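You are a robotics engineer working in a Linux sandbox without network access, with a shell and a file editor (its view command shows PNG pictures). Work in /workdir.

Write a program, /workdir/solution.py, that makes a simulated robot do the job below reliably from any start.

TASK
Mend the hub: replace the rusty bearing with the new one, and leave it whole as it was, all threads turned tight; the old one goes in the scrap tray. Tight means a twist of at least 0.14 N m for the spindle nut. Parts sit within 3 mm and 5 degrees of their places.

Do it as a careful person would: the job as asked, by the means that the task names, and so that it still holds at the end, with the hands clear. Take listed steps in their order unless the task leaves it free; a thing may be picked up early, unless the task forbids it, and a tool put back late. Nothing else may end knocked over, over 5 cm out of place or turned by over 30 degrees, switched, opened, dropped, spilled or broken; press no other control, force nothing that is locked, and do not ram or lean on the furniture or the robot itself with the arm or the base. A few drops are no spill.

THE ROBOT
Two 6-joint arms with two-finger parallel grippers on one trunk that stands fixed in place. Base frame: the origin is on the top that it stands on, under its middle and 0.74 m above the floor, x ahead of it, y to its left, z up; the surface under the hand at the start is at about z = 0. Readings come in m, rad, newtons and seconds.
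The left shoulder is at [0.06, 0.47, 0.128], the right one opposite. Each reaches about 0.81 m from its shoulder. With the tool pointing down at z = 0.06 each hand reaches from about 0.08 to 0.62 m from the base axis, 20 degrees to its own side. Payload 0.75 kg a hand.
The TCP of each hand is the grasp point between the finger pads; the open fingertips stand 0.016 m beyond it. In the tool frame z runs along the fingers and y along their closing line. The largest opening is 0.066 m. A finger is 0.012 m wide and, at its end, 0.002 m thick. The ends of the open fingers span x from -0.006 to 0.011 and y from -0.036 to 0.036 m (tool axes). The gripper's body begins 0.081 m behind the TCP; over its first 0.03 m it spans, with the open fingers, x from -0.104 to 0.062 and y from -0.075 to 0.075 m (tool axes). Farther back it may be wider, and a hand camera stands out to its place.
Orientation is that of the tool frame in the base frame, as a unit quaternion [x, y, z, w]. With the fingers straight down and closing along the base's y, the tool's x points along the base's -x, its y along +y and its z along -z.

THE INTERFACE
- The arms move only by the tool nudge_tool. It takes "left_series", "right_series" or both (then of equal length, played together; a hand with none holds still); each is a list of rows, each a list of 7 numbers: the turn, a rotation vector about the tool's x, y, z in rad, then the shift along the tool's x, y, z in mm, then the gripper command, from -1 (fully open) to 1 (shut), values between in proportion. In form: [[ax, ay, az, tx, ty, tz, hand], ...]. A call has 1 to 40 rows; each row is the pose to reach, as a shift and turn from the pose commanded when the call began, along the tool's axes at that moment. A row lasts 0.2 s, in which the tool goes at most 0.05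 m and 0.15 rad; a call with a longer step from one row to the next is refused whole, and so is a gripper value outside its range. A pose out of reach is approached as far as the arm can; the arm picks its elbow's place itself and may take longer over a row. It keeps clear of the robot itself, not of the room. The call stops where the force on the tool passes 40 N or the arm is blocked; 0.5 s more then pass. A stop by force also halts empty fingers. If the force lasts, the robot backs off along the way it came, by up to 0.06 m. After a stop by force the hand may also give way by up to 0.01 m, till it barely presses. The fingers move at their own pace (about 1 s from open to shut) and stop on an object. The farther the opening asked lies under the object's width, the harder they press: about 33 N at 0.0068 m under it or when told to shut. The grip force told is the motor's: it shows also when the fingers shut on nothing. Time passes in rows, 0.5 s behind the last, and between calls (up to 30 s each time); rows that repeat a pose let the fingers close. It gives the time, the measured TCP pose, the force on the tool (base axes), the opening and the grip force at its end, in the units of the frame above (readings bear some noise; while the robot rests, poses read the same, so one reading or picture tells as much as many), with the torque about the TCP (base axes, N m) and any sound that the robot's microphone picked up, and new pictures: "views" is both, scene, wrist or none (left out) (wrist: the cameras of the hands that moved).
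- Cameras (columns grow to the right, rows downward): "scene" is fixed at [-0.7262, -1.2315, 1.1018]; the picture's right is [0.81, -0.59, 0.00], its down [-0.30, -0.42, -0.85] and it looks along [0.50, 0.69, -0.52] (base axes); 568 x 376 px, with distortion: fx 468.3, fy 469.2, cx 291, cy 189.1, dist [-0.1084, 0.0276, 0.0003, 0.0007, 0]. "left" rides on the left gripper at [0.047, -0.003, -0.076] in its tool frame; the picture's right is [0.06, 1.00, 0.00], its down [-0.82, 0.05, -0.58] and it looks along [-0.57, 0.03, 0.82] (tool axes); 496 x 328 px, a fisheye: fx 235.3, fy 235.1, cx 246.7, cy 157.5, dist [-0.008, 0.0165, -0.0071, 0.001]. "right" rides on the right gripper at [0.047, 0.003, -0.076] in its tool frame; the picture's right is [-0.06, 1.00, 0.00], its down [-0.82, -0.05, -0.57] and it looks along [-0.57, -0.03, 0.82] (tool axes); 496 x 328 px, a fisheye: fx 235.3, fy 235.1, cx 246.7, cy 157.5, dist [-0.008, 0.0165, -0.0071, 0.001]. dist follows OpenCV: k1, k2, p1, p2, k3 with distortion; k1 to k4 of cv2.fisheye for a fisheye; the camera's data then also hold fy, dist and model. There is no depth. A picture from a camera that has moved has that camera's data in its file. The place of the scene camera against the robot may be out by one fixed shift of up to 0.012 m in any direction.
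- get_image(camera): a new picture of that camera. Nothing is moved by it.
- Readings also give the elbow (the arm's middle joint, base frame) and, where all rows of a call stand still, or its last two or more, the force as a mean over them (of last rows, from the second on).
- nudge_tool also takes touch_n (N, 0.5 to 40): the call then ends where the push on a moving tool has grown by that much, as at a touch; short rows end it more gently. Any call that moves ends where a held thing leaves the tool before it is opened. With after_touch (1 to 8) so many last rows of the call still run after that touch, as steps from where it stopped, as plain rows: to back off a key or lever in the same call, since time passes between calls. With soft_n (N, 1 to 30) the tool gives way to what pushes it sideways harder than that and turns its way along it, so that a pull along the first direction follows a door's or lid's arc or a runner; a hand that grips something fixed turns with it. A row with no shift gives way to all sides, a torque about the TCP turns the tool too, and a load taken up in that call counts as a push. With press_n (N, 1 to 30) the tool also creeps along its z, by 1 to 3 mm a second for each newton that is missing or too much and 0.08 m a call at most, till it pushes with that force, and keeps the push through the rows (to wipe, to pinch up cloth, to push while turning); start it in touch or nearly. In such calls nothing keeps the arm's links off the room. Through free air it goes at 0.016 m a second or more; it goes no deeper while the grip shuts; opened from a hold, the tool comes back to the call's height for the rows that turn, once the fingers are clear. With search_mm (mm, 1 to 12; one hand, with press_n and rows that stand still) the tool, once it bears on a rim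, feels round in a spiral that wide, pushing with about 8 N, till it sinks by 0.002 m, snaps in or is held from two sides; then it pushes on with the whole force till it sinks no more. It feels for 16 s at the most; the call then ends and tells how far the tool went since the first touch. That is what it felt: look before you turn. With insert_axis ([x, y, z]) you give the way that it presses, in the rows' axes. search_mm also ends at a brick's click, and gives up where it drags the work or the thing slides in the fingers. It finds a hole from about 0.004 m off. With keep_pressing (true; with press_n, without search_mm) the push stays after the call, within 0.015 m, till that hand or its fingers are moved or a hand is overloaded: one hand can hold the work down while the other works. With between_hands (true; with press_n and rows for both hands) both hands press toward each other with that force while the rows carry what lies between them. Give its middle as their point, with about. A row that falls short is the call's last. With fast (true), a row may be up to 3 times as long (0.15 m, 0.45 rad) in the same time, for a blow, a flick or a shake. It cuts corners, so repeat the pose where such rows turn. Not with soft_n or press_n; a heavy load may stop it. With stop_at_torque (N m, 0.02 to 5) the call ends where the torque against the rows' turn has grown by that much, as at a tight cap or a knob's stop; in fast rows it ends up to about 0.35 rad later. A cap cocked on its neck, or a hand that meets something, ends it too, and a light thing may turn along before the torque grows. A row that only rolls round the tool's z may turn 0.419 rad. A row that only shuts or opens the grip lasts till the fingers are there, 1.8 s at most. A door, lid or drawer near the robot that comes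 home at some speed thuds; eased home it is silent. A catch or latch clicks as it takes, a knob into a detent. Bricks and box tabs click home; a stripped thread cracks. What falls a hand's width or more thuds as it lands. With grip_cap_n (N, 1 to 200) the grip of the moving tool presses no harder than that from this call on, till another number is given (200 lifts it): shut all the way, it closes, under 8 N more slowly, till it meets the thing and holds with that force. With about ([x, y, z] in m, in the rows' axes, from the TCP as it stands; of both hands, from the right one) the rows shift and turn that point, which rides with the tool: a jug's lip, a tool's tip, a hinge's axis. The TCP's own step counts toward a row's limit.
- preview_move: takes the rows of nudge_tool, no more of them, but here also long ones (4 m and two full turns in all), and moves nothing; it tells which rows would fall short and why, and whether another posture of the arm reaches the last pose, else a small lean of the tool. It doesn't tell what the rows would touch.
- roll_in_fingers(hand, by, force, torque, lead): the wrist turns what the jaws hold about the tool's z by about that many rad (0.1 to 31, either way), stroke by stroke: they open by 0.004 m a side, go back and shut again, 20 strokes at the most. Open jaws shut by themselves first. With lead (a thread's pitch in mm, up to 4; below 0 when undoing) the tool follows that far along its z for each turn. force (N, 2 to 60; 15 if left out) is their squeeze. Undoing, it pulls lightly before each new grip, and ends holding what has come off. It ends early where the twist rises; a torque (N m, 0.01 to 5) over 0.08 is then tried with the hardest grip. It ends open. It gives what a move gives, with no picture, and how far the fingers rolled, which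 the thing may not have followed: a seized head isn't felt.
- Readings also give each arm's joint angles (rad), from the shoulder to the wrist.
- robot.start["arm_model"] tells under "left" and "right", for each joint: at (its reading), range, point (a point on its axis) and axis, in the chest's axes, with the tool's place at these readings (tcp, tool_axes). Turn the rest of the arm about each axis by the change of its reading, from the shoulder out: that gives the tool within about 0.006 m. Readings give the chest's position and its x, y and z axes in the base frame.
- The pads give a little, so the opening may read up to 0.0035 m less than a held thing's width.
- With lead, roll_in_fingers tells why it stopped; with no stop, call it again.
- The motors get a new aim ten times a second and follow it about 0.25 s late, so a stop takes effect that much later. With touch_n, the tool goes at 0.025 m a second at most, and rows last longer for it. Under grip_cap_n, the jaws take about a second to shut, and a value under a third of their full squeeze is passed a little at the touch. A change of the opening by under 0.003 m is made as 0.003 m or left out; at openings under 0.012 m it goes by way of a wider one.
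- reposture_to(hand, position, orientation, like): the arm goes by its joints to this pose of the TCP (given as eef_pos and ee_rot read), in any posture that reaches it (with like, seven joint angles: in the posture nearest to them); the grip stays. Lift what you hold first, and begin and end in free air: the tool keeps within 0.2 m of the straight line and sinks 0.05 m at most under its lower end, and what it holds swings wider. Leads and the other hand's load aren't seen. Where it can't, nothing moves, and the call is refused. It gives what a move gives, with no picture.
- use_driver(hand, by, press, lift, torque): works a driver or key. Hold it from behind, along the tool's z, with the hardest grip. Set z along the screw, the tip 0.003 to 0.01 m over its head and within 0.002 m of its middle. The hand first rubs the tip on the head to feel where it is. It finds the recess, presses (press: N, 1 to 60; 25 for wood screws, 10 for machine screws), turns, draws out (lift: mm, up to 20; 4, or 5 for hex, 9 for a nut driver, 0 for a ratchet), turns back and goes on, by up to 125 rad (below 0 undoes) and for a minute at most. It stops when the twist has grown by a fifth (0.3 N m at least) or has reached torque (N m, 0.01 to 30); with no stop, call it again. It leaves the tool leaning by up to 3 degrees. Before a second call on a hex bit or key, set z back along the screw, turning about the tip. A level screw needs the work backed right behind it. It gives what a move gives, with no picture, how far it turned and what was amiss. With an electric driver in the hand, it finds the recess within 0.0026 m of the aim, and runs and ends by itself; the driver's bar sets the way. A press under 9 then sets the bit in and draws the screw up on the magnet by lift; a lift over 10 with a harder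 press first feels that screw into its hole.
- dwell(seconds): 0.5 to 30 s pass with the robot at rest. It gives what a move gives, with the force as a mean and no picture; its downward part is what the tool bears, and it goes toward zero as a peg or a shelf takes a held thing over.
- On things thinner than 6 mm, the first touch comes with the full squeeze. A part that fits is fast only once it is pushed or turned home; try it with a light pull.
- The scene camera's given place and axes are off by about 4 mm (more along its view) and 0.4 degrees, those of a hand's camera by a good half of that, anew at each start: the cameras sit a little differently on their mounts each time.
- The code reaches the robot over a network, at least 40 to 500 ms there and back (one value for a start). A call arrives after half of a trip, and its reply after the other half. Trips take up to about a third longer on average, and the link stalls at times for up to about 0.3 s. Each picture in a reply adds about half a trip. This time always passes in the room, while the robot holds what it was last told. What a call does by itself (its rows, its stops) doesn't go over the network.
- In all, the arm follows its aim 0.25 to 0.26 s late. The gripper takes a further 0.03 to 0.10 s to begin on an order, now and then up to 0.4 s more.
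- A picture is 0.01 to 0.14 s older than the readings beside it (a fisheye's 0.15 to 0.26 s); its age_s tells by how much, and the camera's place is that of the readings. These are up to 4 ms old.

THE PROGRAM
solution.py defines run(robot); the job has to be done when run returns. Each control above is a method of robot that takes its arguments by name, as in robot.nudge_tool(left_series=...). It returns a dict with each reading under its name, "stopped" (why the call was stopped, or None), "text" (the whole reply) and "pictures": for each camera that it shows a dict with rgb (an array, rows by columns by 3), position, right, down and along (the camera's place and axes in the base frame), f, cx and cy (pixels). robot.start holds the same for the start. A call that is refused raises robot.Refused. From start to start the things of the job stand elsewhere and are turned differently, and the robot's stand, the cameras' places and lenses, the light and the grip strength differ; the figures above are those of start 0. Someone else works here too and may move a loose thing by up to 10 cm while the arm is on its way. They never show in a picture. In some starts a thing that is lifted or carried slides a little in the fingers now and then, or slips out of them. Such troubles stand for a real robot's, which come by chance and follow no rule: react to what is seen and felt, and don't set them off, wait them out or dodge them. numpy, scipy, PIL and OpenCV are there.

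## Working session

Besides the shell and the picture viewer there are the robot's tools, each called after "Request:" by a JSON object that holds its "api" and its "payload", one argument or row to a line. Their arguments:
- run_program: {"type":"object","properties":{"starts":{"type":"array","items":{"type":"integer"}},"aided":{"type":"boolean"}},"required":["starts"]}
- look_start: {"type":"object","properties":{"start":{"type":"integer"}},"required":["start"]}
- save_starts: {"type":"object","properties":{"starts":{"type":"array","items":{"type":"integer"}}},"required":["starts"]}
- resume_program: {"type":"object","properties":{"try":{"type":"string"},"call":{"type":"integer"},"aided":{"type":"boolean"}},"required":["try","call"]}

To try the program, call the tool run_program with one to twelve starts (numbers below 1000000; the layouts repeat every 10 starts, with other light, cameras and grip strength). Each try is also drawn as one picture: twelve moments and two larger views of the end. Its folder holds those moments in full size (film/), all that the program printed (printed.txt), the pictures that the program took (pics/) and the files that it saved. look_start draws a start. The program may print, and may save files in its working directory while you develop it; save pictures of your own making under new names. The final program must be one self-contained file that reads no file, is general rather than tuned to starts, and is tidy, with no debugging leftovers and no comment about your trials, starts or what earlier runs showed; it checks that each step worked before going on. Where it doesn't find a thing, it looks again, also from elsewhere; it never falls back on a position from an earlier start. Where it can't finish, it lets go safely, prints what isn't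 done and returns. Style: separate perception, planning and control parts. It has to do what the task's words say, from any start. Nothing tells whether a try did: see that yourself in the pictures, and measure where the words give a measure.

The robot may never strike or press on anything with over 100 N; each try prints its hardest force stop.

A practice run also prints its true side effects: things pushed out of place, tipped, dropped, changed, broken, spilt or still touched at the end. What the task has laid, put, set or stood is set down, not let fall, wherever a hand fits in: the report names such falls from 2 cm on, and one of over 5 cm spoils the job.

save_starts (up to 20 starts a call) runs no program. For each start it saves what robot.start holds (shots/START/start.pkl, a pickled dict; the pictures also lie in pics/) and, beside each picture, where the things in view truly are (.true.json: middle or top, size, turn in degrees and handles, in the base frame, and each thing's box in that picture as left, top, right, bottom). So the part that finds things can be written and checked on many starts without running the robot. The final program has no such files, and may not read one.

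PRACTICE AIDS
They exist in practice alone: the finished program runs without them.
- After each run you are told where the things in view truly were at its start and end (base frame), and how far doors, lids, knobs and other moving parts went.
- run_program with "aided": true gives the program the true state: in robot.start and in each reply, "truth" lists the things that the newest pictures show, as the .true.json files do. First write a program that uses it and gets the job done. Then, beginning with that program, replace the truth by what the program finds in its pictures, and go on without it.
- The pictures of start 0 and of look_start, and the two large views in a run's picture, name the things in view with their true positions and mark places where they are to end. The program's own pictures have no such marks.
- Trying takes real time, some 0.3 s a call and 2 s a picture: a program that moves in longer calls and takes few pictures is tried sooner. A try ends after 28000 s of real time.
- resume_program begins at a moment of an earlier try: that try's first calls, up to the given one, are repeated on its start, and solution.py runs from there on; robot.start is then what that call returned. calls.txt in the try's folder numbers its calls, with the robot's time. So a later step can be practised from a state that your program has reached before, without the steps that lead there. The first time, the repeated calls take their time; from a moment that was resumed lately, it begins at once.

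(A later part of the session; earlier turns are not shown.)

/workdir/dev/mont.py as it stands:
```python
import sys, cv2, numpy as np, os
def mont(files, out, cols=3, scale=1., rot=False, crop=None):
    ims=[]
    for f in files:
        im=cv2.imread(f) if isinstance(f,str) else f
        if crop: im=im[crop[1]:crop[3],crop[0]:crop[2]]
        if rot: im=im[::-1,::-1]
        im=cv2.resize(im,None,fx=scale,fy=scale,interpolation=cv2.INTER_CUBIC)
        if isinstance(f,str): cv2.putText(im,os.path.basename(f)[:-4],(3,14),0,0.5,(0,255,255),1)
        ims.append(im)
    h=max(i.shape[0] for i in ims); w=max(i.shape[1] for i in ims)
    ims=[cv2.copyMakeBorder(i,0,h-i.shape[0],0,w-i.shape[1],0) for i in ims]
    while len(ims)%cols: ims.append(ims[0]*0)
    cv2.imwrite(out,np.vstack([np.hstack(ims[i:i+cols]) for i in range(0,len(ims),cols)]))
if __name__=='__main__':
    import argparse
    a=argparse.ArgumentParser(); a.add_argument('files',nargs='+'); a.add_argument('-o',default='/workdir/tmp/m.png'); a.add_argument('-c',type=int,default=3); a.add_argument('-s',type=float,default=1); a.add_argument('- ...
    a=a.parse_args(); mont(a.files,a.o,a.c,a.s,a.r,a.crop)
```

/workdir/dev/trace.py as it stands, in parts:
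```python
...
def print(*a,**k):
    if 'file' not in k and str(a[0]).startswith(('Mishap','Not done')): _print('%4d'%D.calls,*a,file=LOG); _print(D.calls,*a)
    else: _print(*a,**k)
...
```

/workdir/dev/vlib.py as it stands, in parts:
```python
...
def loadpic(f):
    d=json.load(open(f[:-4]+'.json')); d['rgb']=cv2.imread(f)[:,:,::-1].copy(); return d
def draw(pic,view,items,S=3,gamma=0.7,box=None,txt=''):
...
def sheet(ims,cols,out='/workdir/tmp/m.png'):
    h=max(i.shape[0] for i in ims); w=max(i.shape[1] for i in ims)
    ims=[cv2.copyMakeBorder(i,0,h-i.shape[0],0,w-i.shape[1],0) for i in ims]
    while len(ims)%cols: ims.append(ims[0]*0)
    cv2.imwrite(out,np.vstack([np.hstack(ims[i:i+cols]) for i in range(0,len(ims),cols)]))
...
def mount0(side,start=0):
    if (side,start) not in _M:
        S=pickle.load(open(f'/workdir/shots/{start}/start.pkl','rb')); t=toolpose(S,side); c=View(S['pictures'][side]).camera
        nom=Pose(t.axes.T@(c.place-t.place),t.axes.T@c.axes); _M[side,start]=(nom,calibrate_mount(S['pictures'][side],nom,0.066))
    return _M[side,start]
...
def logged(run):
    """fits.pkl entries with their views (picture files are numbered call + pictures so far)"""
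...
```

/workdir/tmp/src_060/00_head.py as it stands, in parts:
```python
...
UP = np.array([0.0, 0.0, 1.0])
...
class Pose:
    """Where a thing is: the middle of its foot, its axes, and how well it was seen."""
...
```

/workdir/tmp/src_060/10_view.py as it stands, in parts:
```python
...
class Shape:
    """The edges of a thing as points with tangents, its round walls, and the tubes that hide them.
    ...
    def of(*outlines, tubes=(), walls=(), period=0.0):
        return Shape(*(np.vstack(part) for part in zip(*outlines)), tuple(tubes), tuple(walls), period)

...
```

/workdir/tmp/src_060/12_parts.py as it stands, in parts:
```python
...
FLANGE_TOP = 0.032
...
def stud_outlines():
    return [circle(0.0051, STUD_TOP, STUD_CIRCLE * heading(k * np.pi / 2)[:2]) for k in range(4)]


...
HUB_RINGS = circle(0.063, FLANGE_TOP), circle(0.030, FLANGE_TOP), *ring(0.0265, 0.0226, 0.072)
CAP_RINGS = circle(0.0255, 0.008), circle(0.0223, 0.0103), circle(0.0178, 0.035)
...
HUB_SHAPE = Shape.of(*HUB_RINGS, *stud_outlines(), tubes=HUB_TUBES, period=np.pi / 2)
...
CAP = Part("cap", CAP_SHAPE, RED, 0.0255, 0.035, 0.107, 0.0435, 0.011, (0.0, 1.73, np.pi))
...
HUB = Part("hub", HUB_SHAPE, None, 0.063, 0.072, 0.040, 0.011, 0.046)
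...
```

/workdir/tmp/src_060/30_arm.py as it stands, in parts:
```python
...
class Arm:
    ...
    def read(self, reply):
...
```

```bash
cd /workdir; P=runs/061_start39/pics; python3 dev/mont.py $P/000_right.png $P/022_right.png $P/024_right.png $P/015_left.png -c 2 -s 1.5; python3 - <<'E'
import pickle
f=pickle.load(open('/workdir/runs/061_start39/fits.pkl','rb')) if 0 else None
E
sed -n 1,60p dev/trace.py
```

```text
# ===== development tracing (not part of the final program) =====
import pickle, io, base64, zlib, traceback, functools, json
np.set_printoptions(precision=4, suppress=True, linewidth=220)
class D:
    calls=0; truth={}; job=None; last=None; log=[]; depth=0; pic=None; wrench=[]
def mm(v): return np.round(np.asarray(v)*1000,1)
LOG=open('trace.txt','w',buffering=1)
def say(*a): print('%4d'%D.calls,' '*D.depth,*a,file=LOG)
def both(*a): print(*a); print(*a,file=LOG)
D.known={}
def watch():
    for n,t in D.truth.items():
        o=D.known.get(n)
        if o is None or norm(np.subtract(t['centre'],o['centre']))>0.0015 or abs(t['tilt']-o['tilt'])>2 or ('hub' in n or 'tray' in n) and abs(wrap(t['yaw']-o['yaw'],360))>1.5:
            if o is not None: say('W',n,t['centre'],'tilt',t['tilt'],'yaw',t['yaw'],'was',o['centre'],o['yaw'])
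            D.known[n]=t
class Spy:
    def __init__(s,robot): s.robot=robot; s.start=robot.start; s.Refused=robot.Refused
    def __getattr__(s,name):
        f=getattr(s.robot,name)
        def call(**kw):
            r=f(**kw); D.calls+=1
            if r.get('truth') and r.get('pictures'): D.truth={t['name']:t for t in r['truth'] if 'centre' in t}; watch()
            if r.get('pictures'): D.pic=D.calls
            ex=[l for l in r['text'].split('\n') if not l.startswith(('left','right','chest','time')) and 'stops so' not in l and not l.startswith('stopped') and l.strip()]
            if name!='get_image' and (ex or r['stopped']): say('!!',r['stopped'],*[e[:260] for e in ex])
            return r
        return call
class _P(pickle.Pickler):
    def persistent_id(s,o):
        if isinstance(o,Spy): return 'robot'
        if isinstance(o,type) and globals().get(o.__name__) is o and o.__module__==Pose.__module__: return o.__name__
        if isinstance(o,Part): return [k for k,v in globals().items() if v is o][0]
class _U(pickle.Unpickler):
    def persistent_load(s,k): return D.spy if k=='robot' else globals()[k]
NAMES={'cap':'red grease cap','nut':'spindle nut','washer':'spindle washer','outer bearing':'small outer bearing','hub':'four-stud hub','spacer':'bearing spacer','rusty bearing':'rusty bearing','new bearing':'new bearing'}
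def brief(x):
    if isinstance(x,Pose): return 'P(%s tilt %.1f yaw %.0f s%.2f)'%(mm(x.place),np.degrees(min(x.tilt,np.pi-x.tilt)),np.degrees(x.yaw),x.score)
    if isinstance(x,Part): return x.name
    if isinstance(x,Arm): return x.side
    if isinstance(x,np.ndarray): return str(mm(x).tolist()) if x.size<8 else 'arr'
    if isinstance(x,(float,np.floating)): return '%.4g'%x
    if isinstance(x,(tuple,list)): return '('+' '.join(brief(v) for v in x[:4])+')'
    if isinstance(x,dict): return '{'+' '.join(brief(k)+':'+brief(v) for k,v in x.items())+'}'
    if isinstance(x,(View,Shape,Part)): return ''
    return str(x)
def state(a): return '%s %s off%s F%s Tz%.2f w%.4f'%(a.side[0],mm(a.pose.place),mm(a.pose.place-a.aim.place),a.force.round(0),a.torque[2],a.opening)
def near_truth(p):
    out=[]
    for n,t in D.truth.items():
        foot=np.array(t['centre'])-[0,0,t['size'][2]/2]
        if norm(foot-p.place)<0.022 and 'tray' not in n: out.append('%s d%s t%s y%s'%(n[-12:],mm(p.place-foot),t['tilt'],t['yaw']))
    return ' | '.join(out)
def traced(owner,name,kind):
    f=owner[name] if isinstance(owner,dict) else getattr(owner,name)
    @functools.wraps(f)
    def g(*a,**k):
        if kind=='job': say('>',name,*[brief(x)[:70] for x in a[1:]]); D.depth+=1
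```

View /workdir/tmp/m.png

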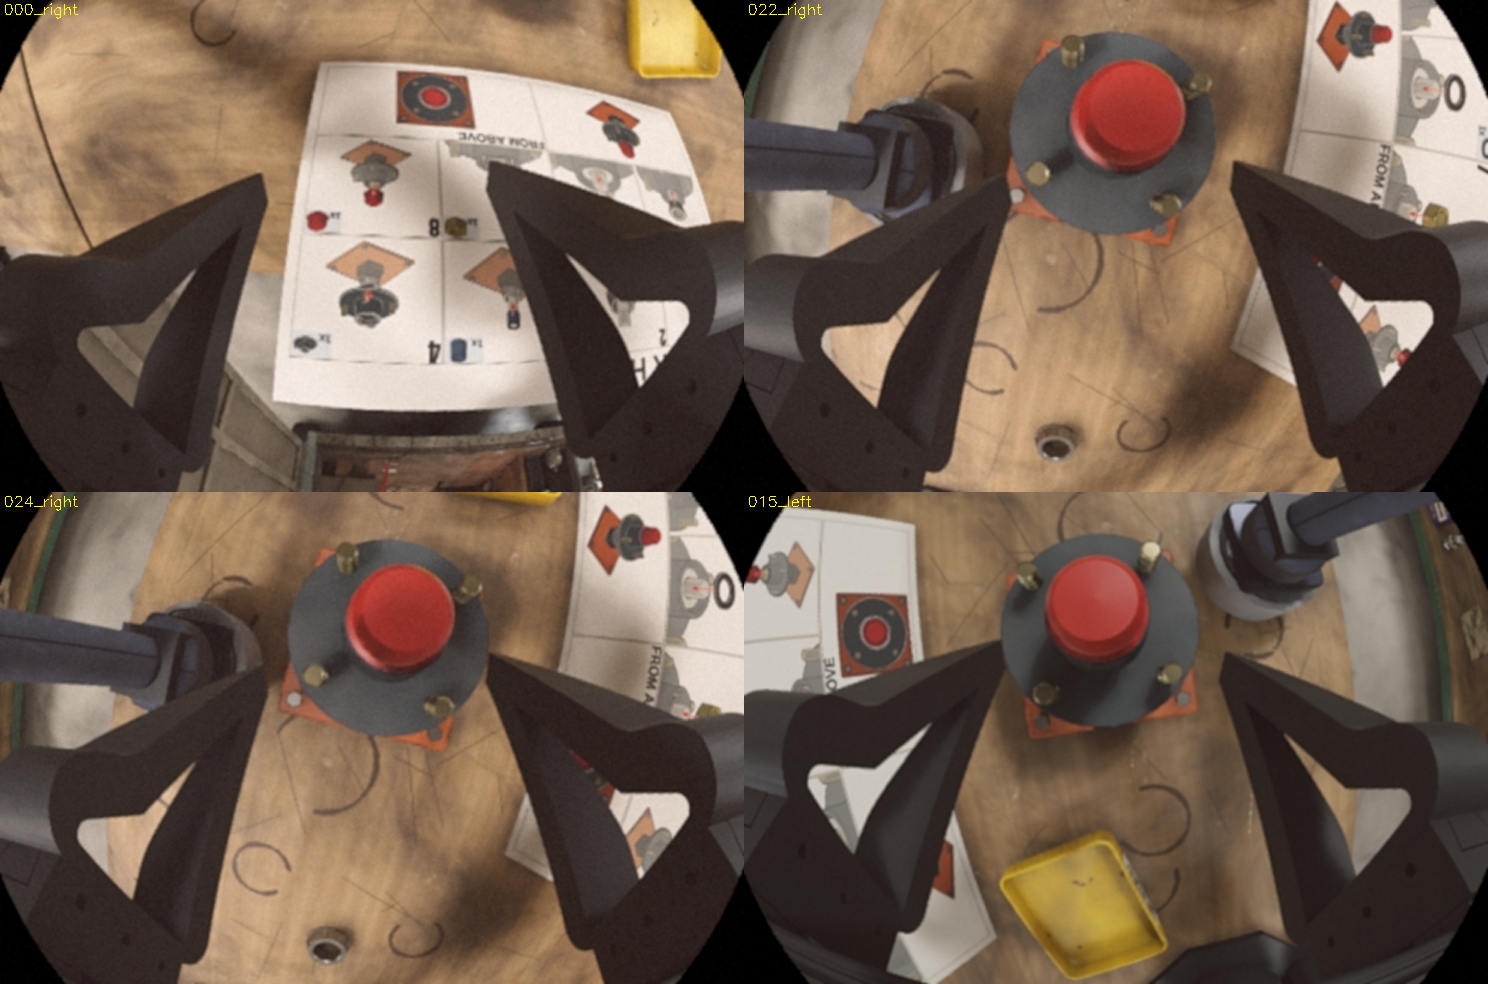

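```bash
cd /workdir; sed -n 60,130p dev/trace.py; cat tmp/v8.py | head -40
```

```text
        if kind=='job': say('>',name,*[brief(x)[:70] for x in a[1:]]); D.depth+=1
        if kind=='fit': D.fitting=getattr(D,'fitting',0)+1
        c0=D.calls
        try: r=f(*a,**k)
        finally:
            if kind=='job': D.depth-=1
            if kind=='fit': D.fitting-=1
        if kind=='job' and r is not None: say('<',name,brief(r))
        if kind=='arm': say('.',name,'n%d'%(D.calls-c0),brief(r) if r is not None else '',state(a[0]))
        if kind=='both': say('.',name,'n%d'%(D.calls-c0),brief(r) if r is not None else '',*[state(x) for x in D.job.hands])
        if kind=='step' and (len(a[0])>1 or max(norm(x.aim.place-x.pose.place) for x in a[0])<0.06) and a[1]<0.0045: say('  ..',*[state(x) for x in a[0]])
        if kind=='fit' and not D.fitting:
            p=best_of(r) if isinstance(r,list) else r
            if isinstance(p,Pose):
                say('~',name,'pic',D.pic,brief(p),near_truth(p))
                if isinstance(a[0],View): D.log.append(dict(pic=D.pic,name=name,camera=vars(a[0].camera),pose=vars(p),args=[(vars(x) if isinstance(x,(Pose,Shape)) else x.name if isinstance(x,Part) else x) for x in a[1:] if not isinstance(x,np.ndarray)],usable=np.packbits(a[0].usable>0)))
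        return r
    if isinstance(owner,dict): owner[name]=g
    else: setattr(owner,name,g)
QUIET={'over_spindle','check_hold','load_height','holds','between_pads','steps','travel','carry','move','grip','places','foot','holding','way_to','lift','nearest','hand_for','attempt','examine_at','free_hands','let_down','clear','stop','release'}
for _c in (Hand,HubCarrier,Scout,Job):
    for _n,_f in list(vars(_c).items()):
        if callable(_f) and not _n.startswith('_') and _n not in QUIET and not _n.endswith('_looks'): traced(_c,_n,'job')
traced(globals(),'find_changes','job'); traced(HubCarrier,'carry','both'); traced(HubCarrier,'lift','both'); traced(HubCarrier,'grip','job'); traced(Planner,'grasp','job')
for _n in('unscrew','spin_hub','hook_on','tighten','screw_on','press_on','slide_on'): traced(globals(),_n,'job')
_print=print
def print(*a,**k):
    if 'file' not in k and str(a[0]).startswith(('Mishap','Not done')): _print('%4d'%D.calls,*a,file=LOG); _print(D.calls,*a)
    else: _print(*a,**k)
for _n in('settle','lower','jaws','roll'): traced(Arm,_n,'arm')
for _n in('fit','fit_hub','fit_fixture','find_capped_hub','find_upright','find_tray','fit_twice','fit_held'): traced(globals(),_n,'fit')
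traced(globals(),'lead_together','step')
def go(job,first):
    try:
        for i,(words,step,part) in enumerate(job.steps()):
            if i<first: continue
            if i>LAST: break
            with open('state_%02d.pkl'%i,'wb') as f: _P(f).dump((i,D.calls,job))
            print('=== step',i,'after call',D.calls,words,file=LOG)
            job.attempt(step,part)
        else: job.stop()
        both('=== finished',D.calls)
    except Trouble as t:
        both('=== TROUBLE',i,D.calls,t); job.stop()
    except Exception: both('=== CRASH',traceback.format_exc())
    finally: pickle.dump(D.log,open('fits.pkl','wb'))
def run(robot):
    D.spy=Spy(robot); first=0
    arm_sabotage(SAB.get('*') or SAB.get(sab_key(robot),[]))
    if RESUME:
        first,D.calls,job=_U(io.BytesIO(zlib.decompress(base64.b64decode(RESUME)))).load()
    else: job=Job(D.spy)
    if not hasattr(job,'first_yaw'): job.first_yaw=job.bench.places[HUB].yaw
    D.job=job; go(job,first)
exec(open('dev/vlib.py').read())
import collections
exec(open('tmp/v7.py').read().split('parts=')[1].split('\n',1)[1].split('for run')[0])
R=collections.defaultdict(list); ims=[]
order=[FRESH,SPACER,OUTER,WASHER,NUT,CAP]
for run in sorted(glob.glob('runs/05[2-9]_start*')):
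    if not os.path.exists(run+'/fits.pkl'): continue
    for e,v in logged(run):
        if e['name']=='fit_fixture':
            p=Pose(**e['pose'])
            for k in range(4):
                q=Pose(p.apply(0.0809*heading(np.pi/4+k*np.pi/2))); c=colour(v,replace(SPACER,height=0.02),q)
                if c is not None: R['bolt'].append(c)
                q=Pose(p.apply(0.05*heading(k*np.pi/2))); c=colour(v,replace(SPACER,height=0.014),q)
                if c is not None: R['plate'].append(c)
        if e['name']!='fit' or tuple(e['args'][2:4])!=(0.003,0.006): continue
        g=Pose(**e['args'][1]); top=([p for p in order if abs(p.seat-g.place[2])<1e-4]+[None])[0]
        if top is None: continue
        for part in order[order.index(top):order.index(top)+2]:
            c=colour(v,part,Pose(at_height(g.place,part.seat))); R[str((top.name,part.name))].append(c)
        if top in (FRESH,SPACER) and len(ims)<8: ims.append(draw(v.pic,v,[(Shape.of(circle(.001,0.08)),Pose(at_height(g.place,0)))],S=2,box=130,txt=top.name,gamma=1))
for k,r in sorted(R.items()):
    r=np.array(r); print(k,len(r),'med',np.median(r,0).round(2),'lo',r.min(0).round(2),'hi',r.max(0).round(2))
sheet(ims,4)
```

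```bash
cd /workdir; cat tmp/v7.py | head -20; cat > tmp/w1.py <<'E'
exec(open('dev/vlib.py').read())
run='runs/061_start39'
for side in('left','right'):
    p=loadpic(f'{run}/pics/000_{side}.png'); print(side,{k:v for k,v in p.items() if k!='rgb'})
S=pickle.load(open('shots/9/start.pkl','rb')); print({k:v for k,v in S['pictures']['right'].items() if k!='rgb'}); print(S['right_eef_pos'],S['right_ee_rot'])
E
python3 tmp/w1.py
```

```text
exec(open('dev/vlib.py').read())
import collections
R=collections.defaultdict(list)
parts=[CAP,NUT,WASHER,OUTER,SPACER,FRESH]
def colour(v,part,pose):
    px=v.project(pose.apply(circle(0.8*part.radius,part.height/2,count=24)[0]))
    ok=sample(v.usable,px)>0.99
    if ok.sum()<4: return None
    return np.r_[np.median(sample(v.chroma,px)[ok],axis=0),np.median(sample(tint(v),px)[ok],axis=0),np.log(np.median(sample(v.bright,px)[ok])/np.median(v.bright[v.usable>0]))]
for run in sorted(glob.glob('runs/05[2-9]_start*')):
    if not os.path.exists(run+'/fits.pkl'): continue
    for e,v in logged(run):
        p=Pose(**e['pose'])
        if e['name']=='fit_held': part=[q for q in parts+[RUSTY] if q.name==e['args'][0]][0]; kind='held'
        elif e['name']=='fit':
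            c=[q for q in parts if len(q.shape.points)==len(e['args'][0]['points']) and np.allclose(q.shape.points,e['args'][0]['points'])]
            if not c: continue
            part=c[0]; kind='seat' if p.place[2]>0.03 else 'bench'
        else: continue
        if p.score<0.42: continue
left {'position': [0.2457, 0.1968, 0.3685], 'right': [-0.0575, 0.9983, 0.0093], 'down': [0.8216, 0.042, 0.5685], 'along': [0.5671, 0.0404, -0.8227], 'f': 235.3, 'cx': 246.7, 'cy': 157.5, 'fy': 235.1, 'dist': [-0.008, 0.0165, -0.0071, 0.001], 'model': 'fisheye', 'age_s': 0.203}
right {'position': [0.2407, -0.0419, 0.3669], 'right': [0.0584, 0.9983, -0.007], 'down': [0.8206, -0.044, 0.5697], 'along': [0.5684, -0.0391, -0.8219], 'f': 235.3, 'cx': 246.7, 'cy': 157.5, 'fy': 235.1, 'dist': [-0.008, 0.0165, -0.0071, 0.001], 'model': 'fisheye', 'age_s': 0.219}
{'position': array([ 0.2362, -0.0653,  0.3678]), 'right': array([ 0.0571,  0.9983, -0.0097]), 'down': array([ 0.8209, -0.0414,  0.5696]), 'along': array([ 0.5682, -0.0406, -0.8219]), 'f': 235.3, 'cx': 246.7, 'cy': 157.5, 'fy': 235.1, 'dist': array([-0.008 ,  0.0165, -0.0071,  0.001 ]), 'model': 'fisheye', 'age_s': 0.236}
[0.2813, -0.0703, 0.2917] [-0.002, 1.0, -0.005, -0.004]
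```

Request:
{"api": "save_starts", "payload": {
  "starts": [23,24,25,26,27,28,29,30,31,32,33,34,35,36,37,38,39,40,41,42]
}}

```text
shots/23: start.pkl, pics/000_scene.true.json, pics/000_right.true.json, pics/000_left.true.json
shots/24: start.pkl, pics/000_scene.true.json, pics/000_right.true.json, pics/000_left.true.json
shots/25: start.pkl, pics/000_scene.true.json, pics/000_right.true.json, pics/000_left.true.json
shots/26: start.pkl, pics/000_scene.true.json, pics/000_right.true.json, pics/000_left.true.json
shots/27: start.pkl, pics/000_scene.true.json, pics/000_right.true.json, pics/000_left.true.json
shots/28: start.pkl, pics/000_scene.true.json, pics/000_right.true.json, pics/000_left.true.json
shots/29: start.pkl, pics/000_scene.true.json, pics/000_right.true.json, pics/000_left.true.json
shots/30: start.pkl, pics/000_scene.true.json, pics/000_right.true.json, pics/000_left.true.json
shots/31: start.pkl, pics/000_scene.true.json, pics/000_right.true.json, pics/000_left.true.json
shots/32: start.pkl, pics/000_scene.true.json, pics/000_right.true.json, pics/000_left.true.json
shots/33: start.pkl, pics/000_scene.true.json, pics/000_right.true.json, pics/000_left.true.json
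shots/34: start.pkl, pics/000_scene.true.json, pics/000_right.true.json, pics/000_left.true.json
shots/35: start.pkl, pics/000_scene.true.json, pics/000_right.true.json, pics/000_left.true.json
shots/36: start.pkl, pics/000_scene.true.json, pics/000_right.true.json, pics/000_left.true.json
shots/37: start.pkl, pics/000_scene.true.json, pics/000_right.true.json, pics/000_left.true.json
shots/38: start.pkl, pics/000_scene.true.json, pics/000_right.true.json, pics/000_left.true.json
shots/39: start.pkl, pics/000_scene.true.json, pics/000_right.true.json, pics/000_left.true.json
shots/40: start.pkl, pics/000_scene.true.json, pics/000_right.true.json, pics/000_left.true.json
shots/41: start.pkl, pics/000_scene.true.json, pics/000_right.true.json, pics/000_left.true.json
shots/42: start.pkl, pics/000_scene.true.json, pics/000_right.true.json, pics/000_left.true.json
```

```bash
cd /workdir; sed -n 60,90p dev/vlib.py; cat > tmp/w1.py <<'E'
exec(open('dev/vlib.py').read())
for s in list(range(10))+list(range(23,43)):
    out=[]
    for side in('left','right'):
        nom,m=mount0(side,s); out.append('%s %s s%.2f'%(side[0],np.round(1000*(m.place-nom.place),1),m.score))
    print(s,*out)
ims=[]
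for e,v in logged('runs/061_start39'):
    if e['name']=='fit_hub' and e['pic'] in(11,16,18,205,209,575):
        p=Pose(**e['pose']); sh=HUB_SHAPE
        if e['pic']<20:
            lift = CAP.seat - HUB.seat
            rims = *HUB_RINGS[:2], *((points + lift * UP, tangents) for points, tangents in CAP_RINGS)
            tubes = [(0.0, 0.026, FLANGE_TOP, 0.072), (0.0, 0.0215, 0.0, 0.028 + lift)]
            sh=Shape.of(*rims, *stud_outlines(), tubes=tubes)
        ims.append(draw(v.pic,v,[(sh,p)],S=3 if e['pic']<20 else 2,box=170 if e['pic']<20 else 255,txt=str(e['pic'])))
    if e['pic']>600: break
sheet(ims,3)
E
python3 tmp/w1.py
```

```text
            for o in finger_outlines(w): v.hide(t.apply(o))
            v.tool=t; v.pic=pic; v.side=side; v.truth={x['name']:x for x in r.get('truth') or [] if 'centre' in x}; out.append(v)
            if len(r['pictures'])>1: break
    return out
def survey_views(run):
    out=[]
    for o in pickle.load(open(f'/workdir/runs/{run}/views.pkl','rb')):
        t=Pose(**o['pose']); v=View(o['pic'],t.carry(Pose(**o['mount'])))
        for ol in finger_outlines(o['w']): v.hide(t.apply(ol))
        v.tool=t; v.pic=o['pic']; v.side=o['side']; v.tag=o['tag']; v.truth={x['name']:x for x in o['truth'] or [] if 'centre' in x}; out.append(v)
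    return out
def logged(run):
    """fits.pkl entries with their views (picture files are numbered call + pictures so far)"""
    files=sorted((f for f in glob.glob(run+'/pics/*.png') if not os.path.basename(f).startswith('000')),key=lambda f:int(os.path.basename(f).split('_')[0]))
    nums=[int(os.path.basename(f).split('_')[0]) for f in files]
    calls=[int(l.split()[0]) for l in open(run+'/calls.txt') if 'get_image' in l][-len(files):]
    at=dict(zip(calls,files))
    for e in pickle.load(open(run+'/fits.pkl','rb')):
        if e['pic'] not in at: continue
        pic=loadpic(at[e['pic']]); v=View(pic,Pose(**e['camera'])); v.usable=np.unpackbits(e['usable'])[:v.usable.size].reshape(v.usable.shape).astype(np.float32); v.pic=pic
        yield e,v
0 l [ 5.   1.4 -2.3] s0.95 r [-2.8 -2.   1.9] s0.94
1 l [-0.6 -1.7 -1.7] s0.85 r [ 0.7  0.2 -1.4] s0.92
2 l [-2.  -0.1  3.1] s0.95 r [-2.6 -0.4  1.4] s0.96
3 l [ 1.7  0.8 -0.9] s0.97 r [0.6 1.3 2.3] s0.97
4 l [-3.3 -0.   2.9] s0.85 r [ 3.2  1.3 -1.8] s0.95
5 l [ 1.5 -0.6 -0.4] s0.89 r [ 0.8 -1.5 -0.9] s0.92
6 l [-2.8  2.8  2.3] s0.89 r [ 0.4 -0.6 -0.7] s0.82
7 l [-2.  -0.8 -0.7] s0.86 r [-2.4 -2.1 -1.8] s0.93
8 l [ 0.8  2.4 -2.2] s0.91 r [-3.7  0.9  1.4] s0.94
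9 l [-0.5  2.5 -3.6] s0.81 r [ 4.2 -1.  -2. ] s0.91
23 l [ 0.7 -1.4 -1. ] s0.94 r [1.5 2.3 2.1] s0.96
24 l [-2.5  0.4  1.4] s0.87 r [-0.8 -0.3 -1.4] s0.94
25 l [-2.8 -0.9  3.3] s0.79 r [-0.5  1.6 -2.1] s0.95
26 l [-0.8 -0.2  0.2] s0.85 r [ 0.1  0.1 -1.5] s0.93
27 l [-1.2 -1.2  0.7] s0.94 r [ 0.8  0.3 -1.4] s0.93
28 l [ 4.3  1.5 -5.7] s0.94 r [-1.4 -2.4  5.2] s0.92
29 l [ 2.4 -0.1  0.1] s0.87 r [ 2.3  4.4 -4.3] s0.92
30 l [-0.2 -1.9 -0.8] s0.93 r [-0.2 -2.1  0.8] s0.94
31 l [ 2.8  0.  -2.8] s0.94 r [ 1.3  0.7 -0. ] s0.90
32 l [ 0.2  0.3 -1. ] s0.92 r [-2.3  0.9  3. ] s0.96
33 l [-0.7 -0.6  0.9] s0.95 r [-3.8 -0.   0.2] s0.92
34 l [ 3.1 -1.7 -0.9] s0.94 r [-5.5  1.7  2.1] s0.90
35 l [ 1.9  1.1 -3.2] s0.84 r [ 1.3  0.1 -0.3] s0.94
36 l [-1.8  0.2  2.4] s0.83 r [ 1.2  0.5 -1.3] s0.85
37 l [-3.1  0.1  1.2] s0.93 r [ 1.  -1.  -3.3] s0.92
38 l [-1.1 -0.1  1.6] s0.94 r [ 1.4  0.8 -2. ] s0.81
39 l [-2.2  0.3 -3.2] s0.91 r [ 1.3 -0.1  0.5] s0.95
40 l [-0.7 -1.1 -1.2] s0.92 r [-4.2 -1.6  2.3] s0.83
41 l [-1.1  0.6 -0.8] s0.96 r [-1.8 -1.3  0.3] s0.93
42 l [ 1.3 -2.7 -1.2] s0.92 r [ 3.7 -3.3 -3.4] s0.95
```

View /workdir/tmp/m.png

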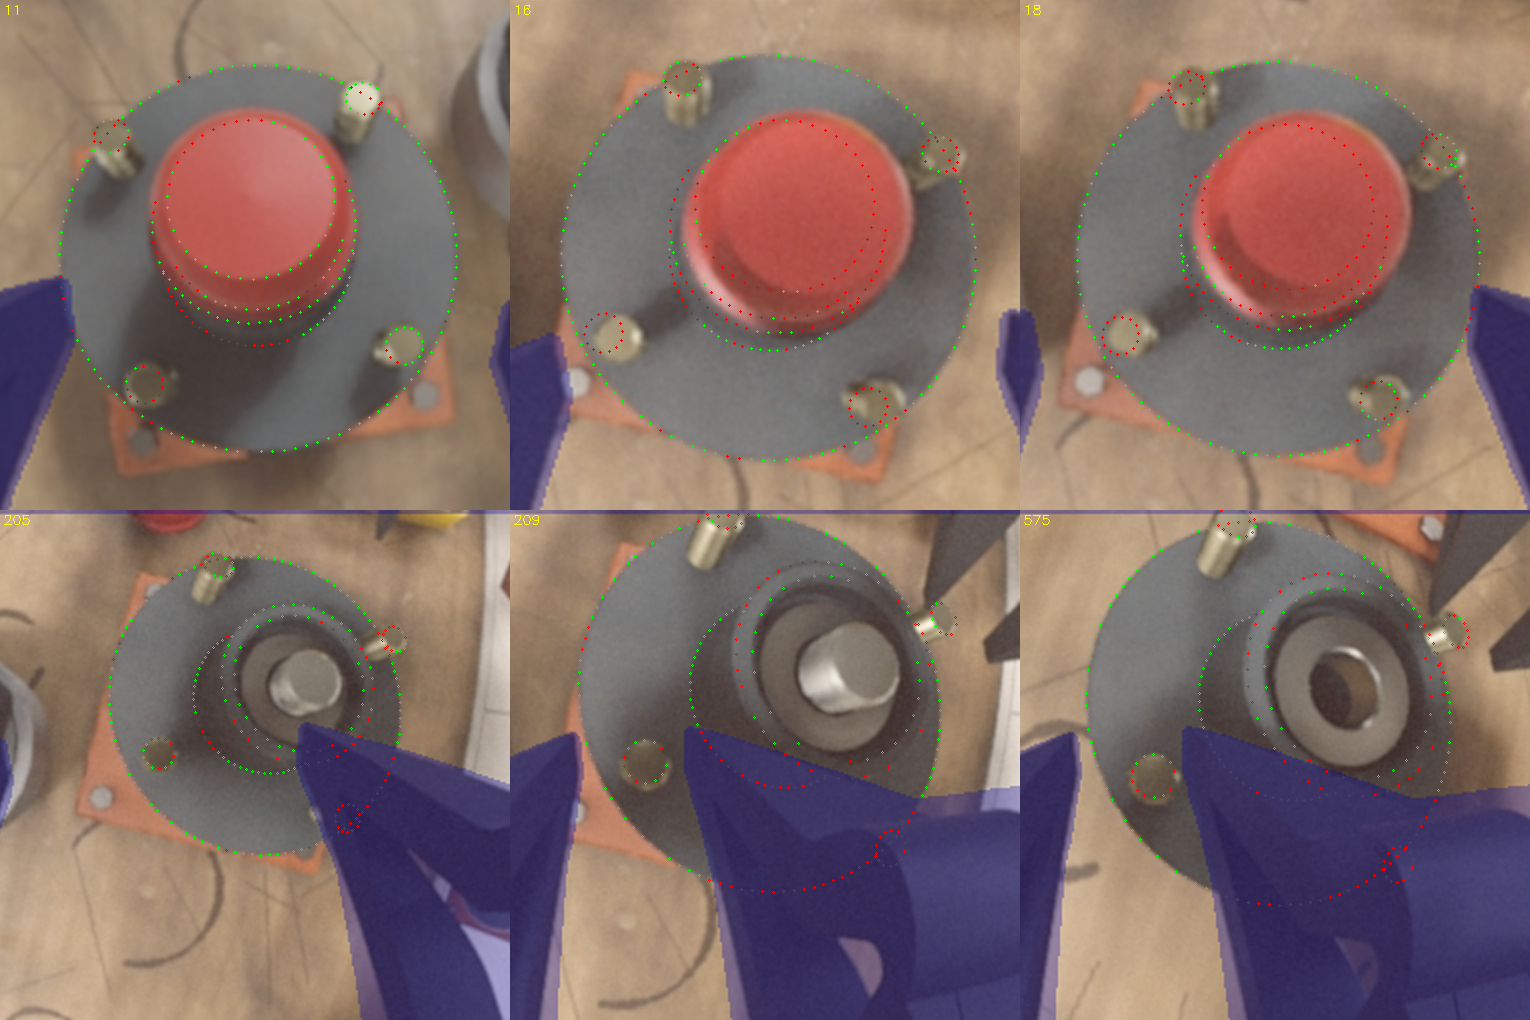

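```bash
cd /workdir; grep -n '!!\|Mishap' runs/061_start39/trace.txt | cut -c1-220; grep -B14 -A3 -m1 '!!.*40 N\|!!.*force' runs/061_start39/trace.txt | cut -c1-220
```

```text
40:  41     !! None heard: pop
337: 341 Mishap: the new bearing is not where it was.
532: 592 Mishap: a stud of the hub is not in the fingers.
654: 796 Mishap: a stud of the hub is not in the fingers.
729: 935      !! stopped in row 6 (right hand): the force on the tool passed its limit at 43 N (the readings are from after the stop); the commanded pose is now the measured one
792:1026 Mishap: a stud of the hub is not in the fingers.
935:1272 Mishap: a stud of the hub is not in the fingers.
997:1387      !! stopped in row 6 (right hand): the force on the tool passed its limit at 46 N (the readings are from after the stop); the commanded pose is now the measured one
1073:1514 Mishap: a stud of the hub is not in the fingers.
1137:1631      !! stopped in row 5 (right hand): the force on the tool passed its limit at 40 N (the readings are from after the stop); the commanded pose is now the measured one
1144:1647      !! stopped in row 7 (right hand): the force on the tool passed its limit at 45 N (the readings are from after the stop); the commanded pose is now the measured one
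1208:1755 Mishap: a stud of the hub is not in the fingers.
1271:1866      !! stopped in row 6 (right hand): the force on the tool passed its limit at 45 N (the readings are from after the stop); the commanded pose is now the measured one
1274:1876      !! stopped in row 9 (right hand): the force on the tool passed its limit at 42 N (the readings are from after the stop); the commanded pose is now the measured one
1276:1882      !! stopped in row 9 (right hand): the force on the tool passed its limit at 40 N (the readings are from after the stop); the commanded pose is now the measured one
1334:1967 Mishap: a stud of the hub is not in the fingers.
1447:2140    !! stopped in row 23 (left hand): the held thing left the tool; the commanded pose is now the measured one
1448:2140 Mishap: a stud of the hub is not in the fingers.
 906      . settle n2  r [156.5 -69.3  51.9] off[-1.9 -1.4 -5.1] F[-2.  7. 10.] Tz-0.12 w0.0655
 907      W four-stud hub [0.147, -0.136, 0.036] tilt 0 yaw -98.0 was [0.145, -0.124, 0.036] -100.0
 907      W small outer bearing [0.147, -0.135, 0.058] tilt 0 yaw -93.0 was [0.144, -0.122, 0.058] -95.0
 911      . settle n1  r [122.4 -90.2  57.4] off[0.8 1.9 0.4] F[1. 2. 5.] Tz-0.02 w0.0655
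 912      W small outer bearing [0.148, -0.137, 0.058] tilt 0 yaw -93.0 was [0.147, -0.135, 0.058] -93.0
 912      ~ fit_twice pic 912 P([119.  -84.4  -0.6] tilt 0.0 yaw -0 s0.14) 
 912     < examine P([119.  -84.4  -0.6] tilt 0.0 yaw -0 s0.14)
 912     > examine outer bearing (P([155. 300.   0.] tilt 0.0 yaw 0 s0.00)) 0.02 0.012
 918      . settle n1  l [134.7 300.9  57.4] off[1.7 0.6 0.4] F[-1. -1.  6.] Tz0.01 w0.0659
 923      . settle n1  l [178.5 299.2  57.3] off[ 1.5 -0.5  0.3] F[-0. -2.  7.] Tz0.00 w0.0659
 924      ~ fit_twice pic 924 P([172.9 296.5   0.1] tilt 0.1 yaw 0 s-0.63) usty bearing d[-16.1   2.5  -3.9] t0 y-68.0
 924     < examine P([0. 0. 0.] tilt 0.0 yaw 0 s0.00)
 924     > examine outer bearing (P([ 155. -170.    0.] tilt 0.0 yaw 0 s0.00)) 0.02 0.012
 930      . settle n1  r [ 176.2 -162.    57.2] off[ 1.7 -2.2  0.2] F[-0.  1.  5.] Tz0.05 w0.0655
 935      !! stopped in row 6 (right hand): the force on the tool passed its limit at 43 N (the readings are from after the stop); the commanded pose is now the measured one
 935     > examine outer bearing (P([195. 330.   0.] tilt 0.0 yaw 0 s0.00)) 0.02 0.012
 941      . settle n1  l [176.4 319.5  59.2] off[0.6 0.2 2.2] F[ 1. -0.  6.] Tz0.03 w0.0659
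 942      W four-stud hub [0.149, -0.135, 0.036] tilt 0 yaw -96.0 was [0.147, -0.136, 0.036] -98.0
```

```bash
cd /workdir; P=runs/060_start35/pics; python3 - <<'E'
import glob,os,json
run='runs/060_start35'
files=sorted((f for f in glob.glob(run+'/pics/*.png') if not os.path.basename(f).startswith('000')),key=lambda f:int(os.path.basename(f).split('_')[0]))
calls=[int(l.split()[0]) for l in open(run+'/calls.txt') if 'get_image' in l]
for c,f in zip(calls,files):
    if 520<c<665:
        d=json.load(open(f[:-4]+'.json')); print(c,os.path.basename(f),d['position'])
E
```

```text
521 576_right.png [0.1011, 0.0158, 0.2365]
544 600_left.png [0.1439, 0.1303, 0.4012]
546 602_left.png [0.2016, 0.3202, 0.4093]
548 604_right.png [0.134, -0.0799, 0.4058]
550 606_right.png [0.1992, -0.3188, 0.4069]
555 611_left.png [0.1287, 0.0908, 0.2336]
560 616_left.png [0.1322, 0.0997, 0.2833]
565 621_left.png [0.1735, 0.086, 0.2831]
572 629_left.png [0.1308, 0.0999, 0.2833]
577 634_left.png [0.1733, 0.0863, 0.2839]
582 639_left.png [0.1185, 0.0851, 0.2519]
584 641_left.png [0.1196, 0.0845, 0.217]
597 654_left.png [0.1325, 0.1004, 0.2834]
602 660_left.png [0.1739, 0.0858, 0.2843]
607 665_left.png [0.0988, 0.0602, 0.2574]
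609 667_left.png [0.0978, 0.0605, 0.2228]
622 680_left.png [0.1318, 0.0995, 0.2837]
627 685_left.png [0.1745, 0.0845, 0.2847]
632 691_left.png [0.1819, 0.024, 0.2545]
634 693_left.png [0.1804, 0.0239, 0.2213]
646 705_left.png [0.1326, 0.1002, 0.2832]
651 710_left.png [0.1747, 0.0852, 0.2842]
656 715_left.png [0.1306, 0.0915, 0.2362]
660 719_left.png [0.1441, 0.1278, 0.4039]
662 721_left.png [0.2007, 0.321, 0.4061]
664 724_right.png [0.1378, -0.0791, 0.4011]
```

```bash
cd /workdir; P=runs/060_start35/pics; python3 dev/mont.py $P/611_left.png $P/616_left.png $P/621_left.png $P/639_left.png $P/641_left.png $P/667_left.png $P/693_left.png $P/715_left.png -c 4 -s 1.7 --crop 140 10 360 230
```

```text
(no output)
```

View /workdir/tmp/m.png

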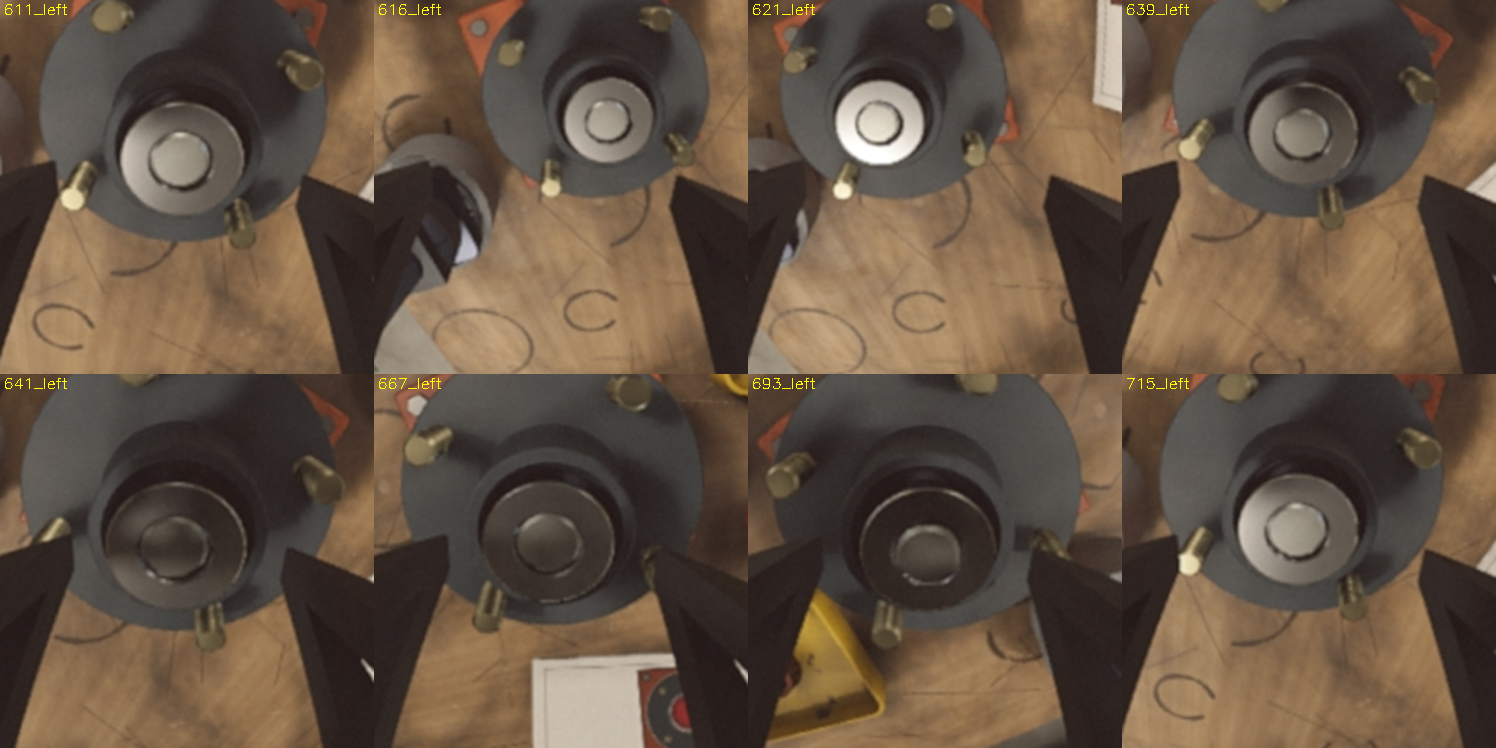

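```bash
cd /workdir; python3 - <<'E'
import glob,os,json
run='runs/060_start35'
files=sorted((f for f in glob.glob(run+'/pics/*.png') if not os.path.basename(f).startswith('000')),key=lambda f:int(os.path.basename(f).split('_')[0]))
calls=[int(l.split()[0]) for l in open(run+'/calls.txt') if 'get_image' in l]
for c,f in zip(calls,files):
    if 660<c<900:
        d=json.load(open(f[:-4]+'.json')); print(c,os.path.basename(f),d['position'],d['along'])
E
grep -v 'nudge_tool$\|get_image$' runs/060_start35/calls.txt | cut -c1-200 | tail; cat runs/060_start35/printed.txt
```

```text
662 721_left.png [0.2007, 0.321, 0.4061] [-0.005, 0.1299, -0.9915]
664 724_right.png [0.1378, -0.0791, 0.4011] [0.0245, -0.155, -0.9876]
666 726_right.png [0.1947, -0.3189, 0.4076] [0.0262, -0.1487, -0.9885]
671 731_left.png [0.0104, 0.2904, 0.1305] [-0.0141, -0.5816, -0.8133]
676 736_left.png [0.0548, 0.2828, 0.1331] [-0.0097, -0.5719, -0.8203]
681 741_left.png [0.0714, 0.3348, 0.1299] [0.2259, -0.5336, -0.8151]
686 746_left.png [0.1167, 0.3446, 0.1322] [0.2162, -0.5291, -0.8206]
691 751_left.png [0.225, 0.0848, 0.206] [-0.5104, -0.1884, -0.839]
696 756_left.png [0.2369, 0.0435, 0.2064] [-0.5136, -0.1867, -0.8375]
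701 761_left.png [0.1047, 0.1352, 0.2038] [0.1833, -0.5485, -0.8157]
706 767_left.png [0.1486, 0.1429, 0.2031] [0.1796, -0.5439, -0.8197]
711 772_left.png [0.043, 0.0304, 0.2024] [0.6011, -0.0635, -0.7966]
716 777_left.png [0.0499, 0.074, 0.2007] [0.6016, -0.0627, -0.7963]
721 782_left.png [0.1084, 0.0439, 0.2035] [0.1637, -0.5544, -0.8159]
726 787_left.png [0.1512, 0.0508, 0.2039] [0.1682, -0.5516, -0.817]
735 797_left.png [0.1318, 0.0998, 0.2851] [-0.1272, -0.5506, -0.8251]
740 802_left.png [0.1738, 0.0848, 0.2852] [-0.1192, -0.5495, -0.827]
745 807_left.png [0.1281, 0.0912, 0.2336] [0.1752, -0.5522, -0.8151]
749 812_left.png [0.1436, 0.1283, 0.4036] [-0.0149, 0.145, -0.9893]
751 814_left.png [0.2003, 0.3212, 0.4086] [-0.0065, 0.1308, -0.9913]
753 816_right.png [0.1375, -0.0772, 0.4007] [0.0158, -0.1605, -0.9869]
755 818_right.png [0.196, -0.3207, 0.4054] [0.0271, -0.1478, -0.9887]
760 823_left.png [-0.0014, 0.3103, 0.1294] [0.1273, -0.5712, -0.8109]
765 828_left.png [0.0434, 0.3139, 0.1323] [0.1349, -0.5643, -0.8145]
770 833_left.png [0.2234, 0.0875, 0.206] [-0.5118, -0.1911, -0.8375]
775 838_left.png [0.2371, 0.0443, 0.206] [-0.5097, -0.191, -0.8389]
780 843_left.png [0.1032, 0.1349, 0.2037] [0.1897, -0.5467, -0.8156]
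785 848_left.png [0.1486, 0.1424, 0.205] [0.1806, -0.5451, -0.8187]
790 853_left.png [0.0425, 0.0302, 0.2015] [0.6006, -0.0638, -0.797]
795 859_left.png [0.0502, 0.0729, 0.202] [0.5987, -0.0625, -0.7985]
800 864_left.png [0.1091, 0.0458, 0.2039] [0.1621, -0.5558, -0.8153]
805 869_left.png [0.1522, 0.0507, 0.2031] [0.1642, -0.5472, -0.8208]
814 879_left.png [0.1319, 0.1, 0.2831] [-0.1278, -0.5456, -0.8283]
819 884_left.png [0.1732, 0.0855, 0.2833] [-0.1203, -0.5462, -0.829]
824 889_left.png [0.1282, 0.0902, 0.2349] [0.1732, -0.544, -0.8211]
828 893_left.png [0.142, 0.1265, 0.4025] [-0.0103, 0.1393, -0.9902]
830 895_left.png [0.2023, 0.3225, 0.4088] [-0.0097, 0.1356, -0.9907]
832 897_right.png [0.1393, -0.0769, 0.4016] [0.024, -0.1528, -0.988]
834 899_right.png [0.1923, -0.3205, 0.4068] [0.0232, -0.1534, -0.9879]
839 905_left.png [-0.0044, 0.2865, 0.1306] [0.1237, -0.5734, -0.8099]
844 910_left.png [0.0388, 0.2923, 0.1318] [0.1305, -0.565, -0.8147]
849 915_left.png [0.224, 0.086, 0.2071] [-0.5072, -0.1854, -0.8417]
854 920_left.png [0.2379, 0.0441, 0.2055] [-0.5131, -0.1882, -0.8374]
859 925_left.png [0.1042, 0.1342, 0.2036] [0.1834, -0.5472, -0.8167]
864 930_left.png [0.1488, 0.1415, 0.203] [0.1854, -0.546, -0.817]
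869 935_left.png [0.0424, 0.031, 0.2021] [0.6015, -0.0636, -0.7964]
874 940_left.png [0.0521, 0.0747, 0.2012] [0.5991, -0.0695, -0.7976]
879 945_left.png [0.1095, 0.0434, 0.2037] [0.1639, -0.5545, -0.8158]
885 952_left.png [0.1856, 0.061, 0.2603] [-0.5259, -0.1401, -0.8389]
887 954_left.png [0.1843, 0.0589, 0.2229] [-0.5267, -0.139, -0.8386]
899 967_left.png [0.1316, 0.1002, 0.2833] [-0.1229, -0.5464, -0.8285]
727 1367.3 s dwell
806 1499.4 s dwell
880 1622.4 s dwell
Mishap: the spacer is not where it was.
Mishap: the outer bearing is not in its place.
Mishap: the fingers do not find the outer bearing.
Mishap: the fingers do not find the outer bearing.
Mishap: the fingers do not find the outer bearing.
Mishap: the left arm was stopped on its way: row 1 steps farther than a row can; nothing moved.
Mishap: the left arm was stopped on its way: row 1 steps farther than a row can; nothing moved.
Mishap: the fingers do not find the outer bearing.
Mishap: the outer bearing is not to be seen.
Not done: fit the outer bearing; fit the washer; fit the nut; fit the cap; turn the hub as it stood
```

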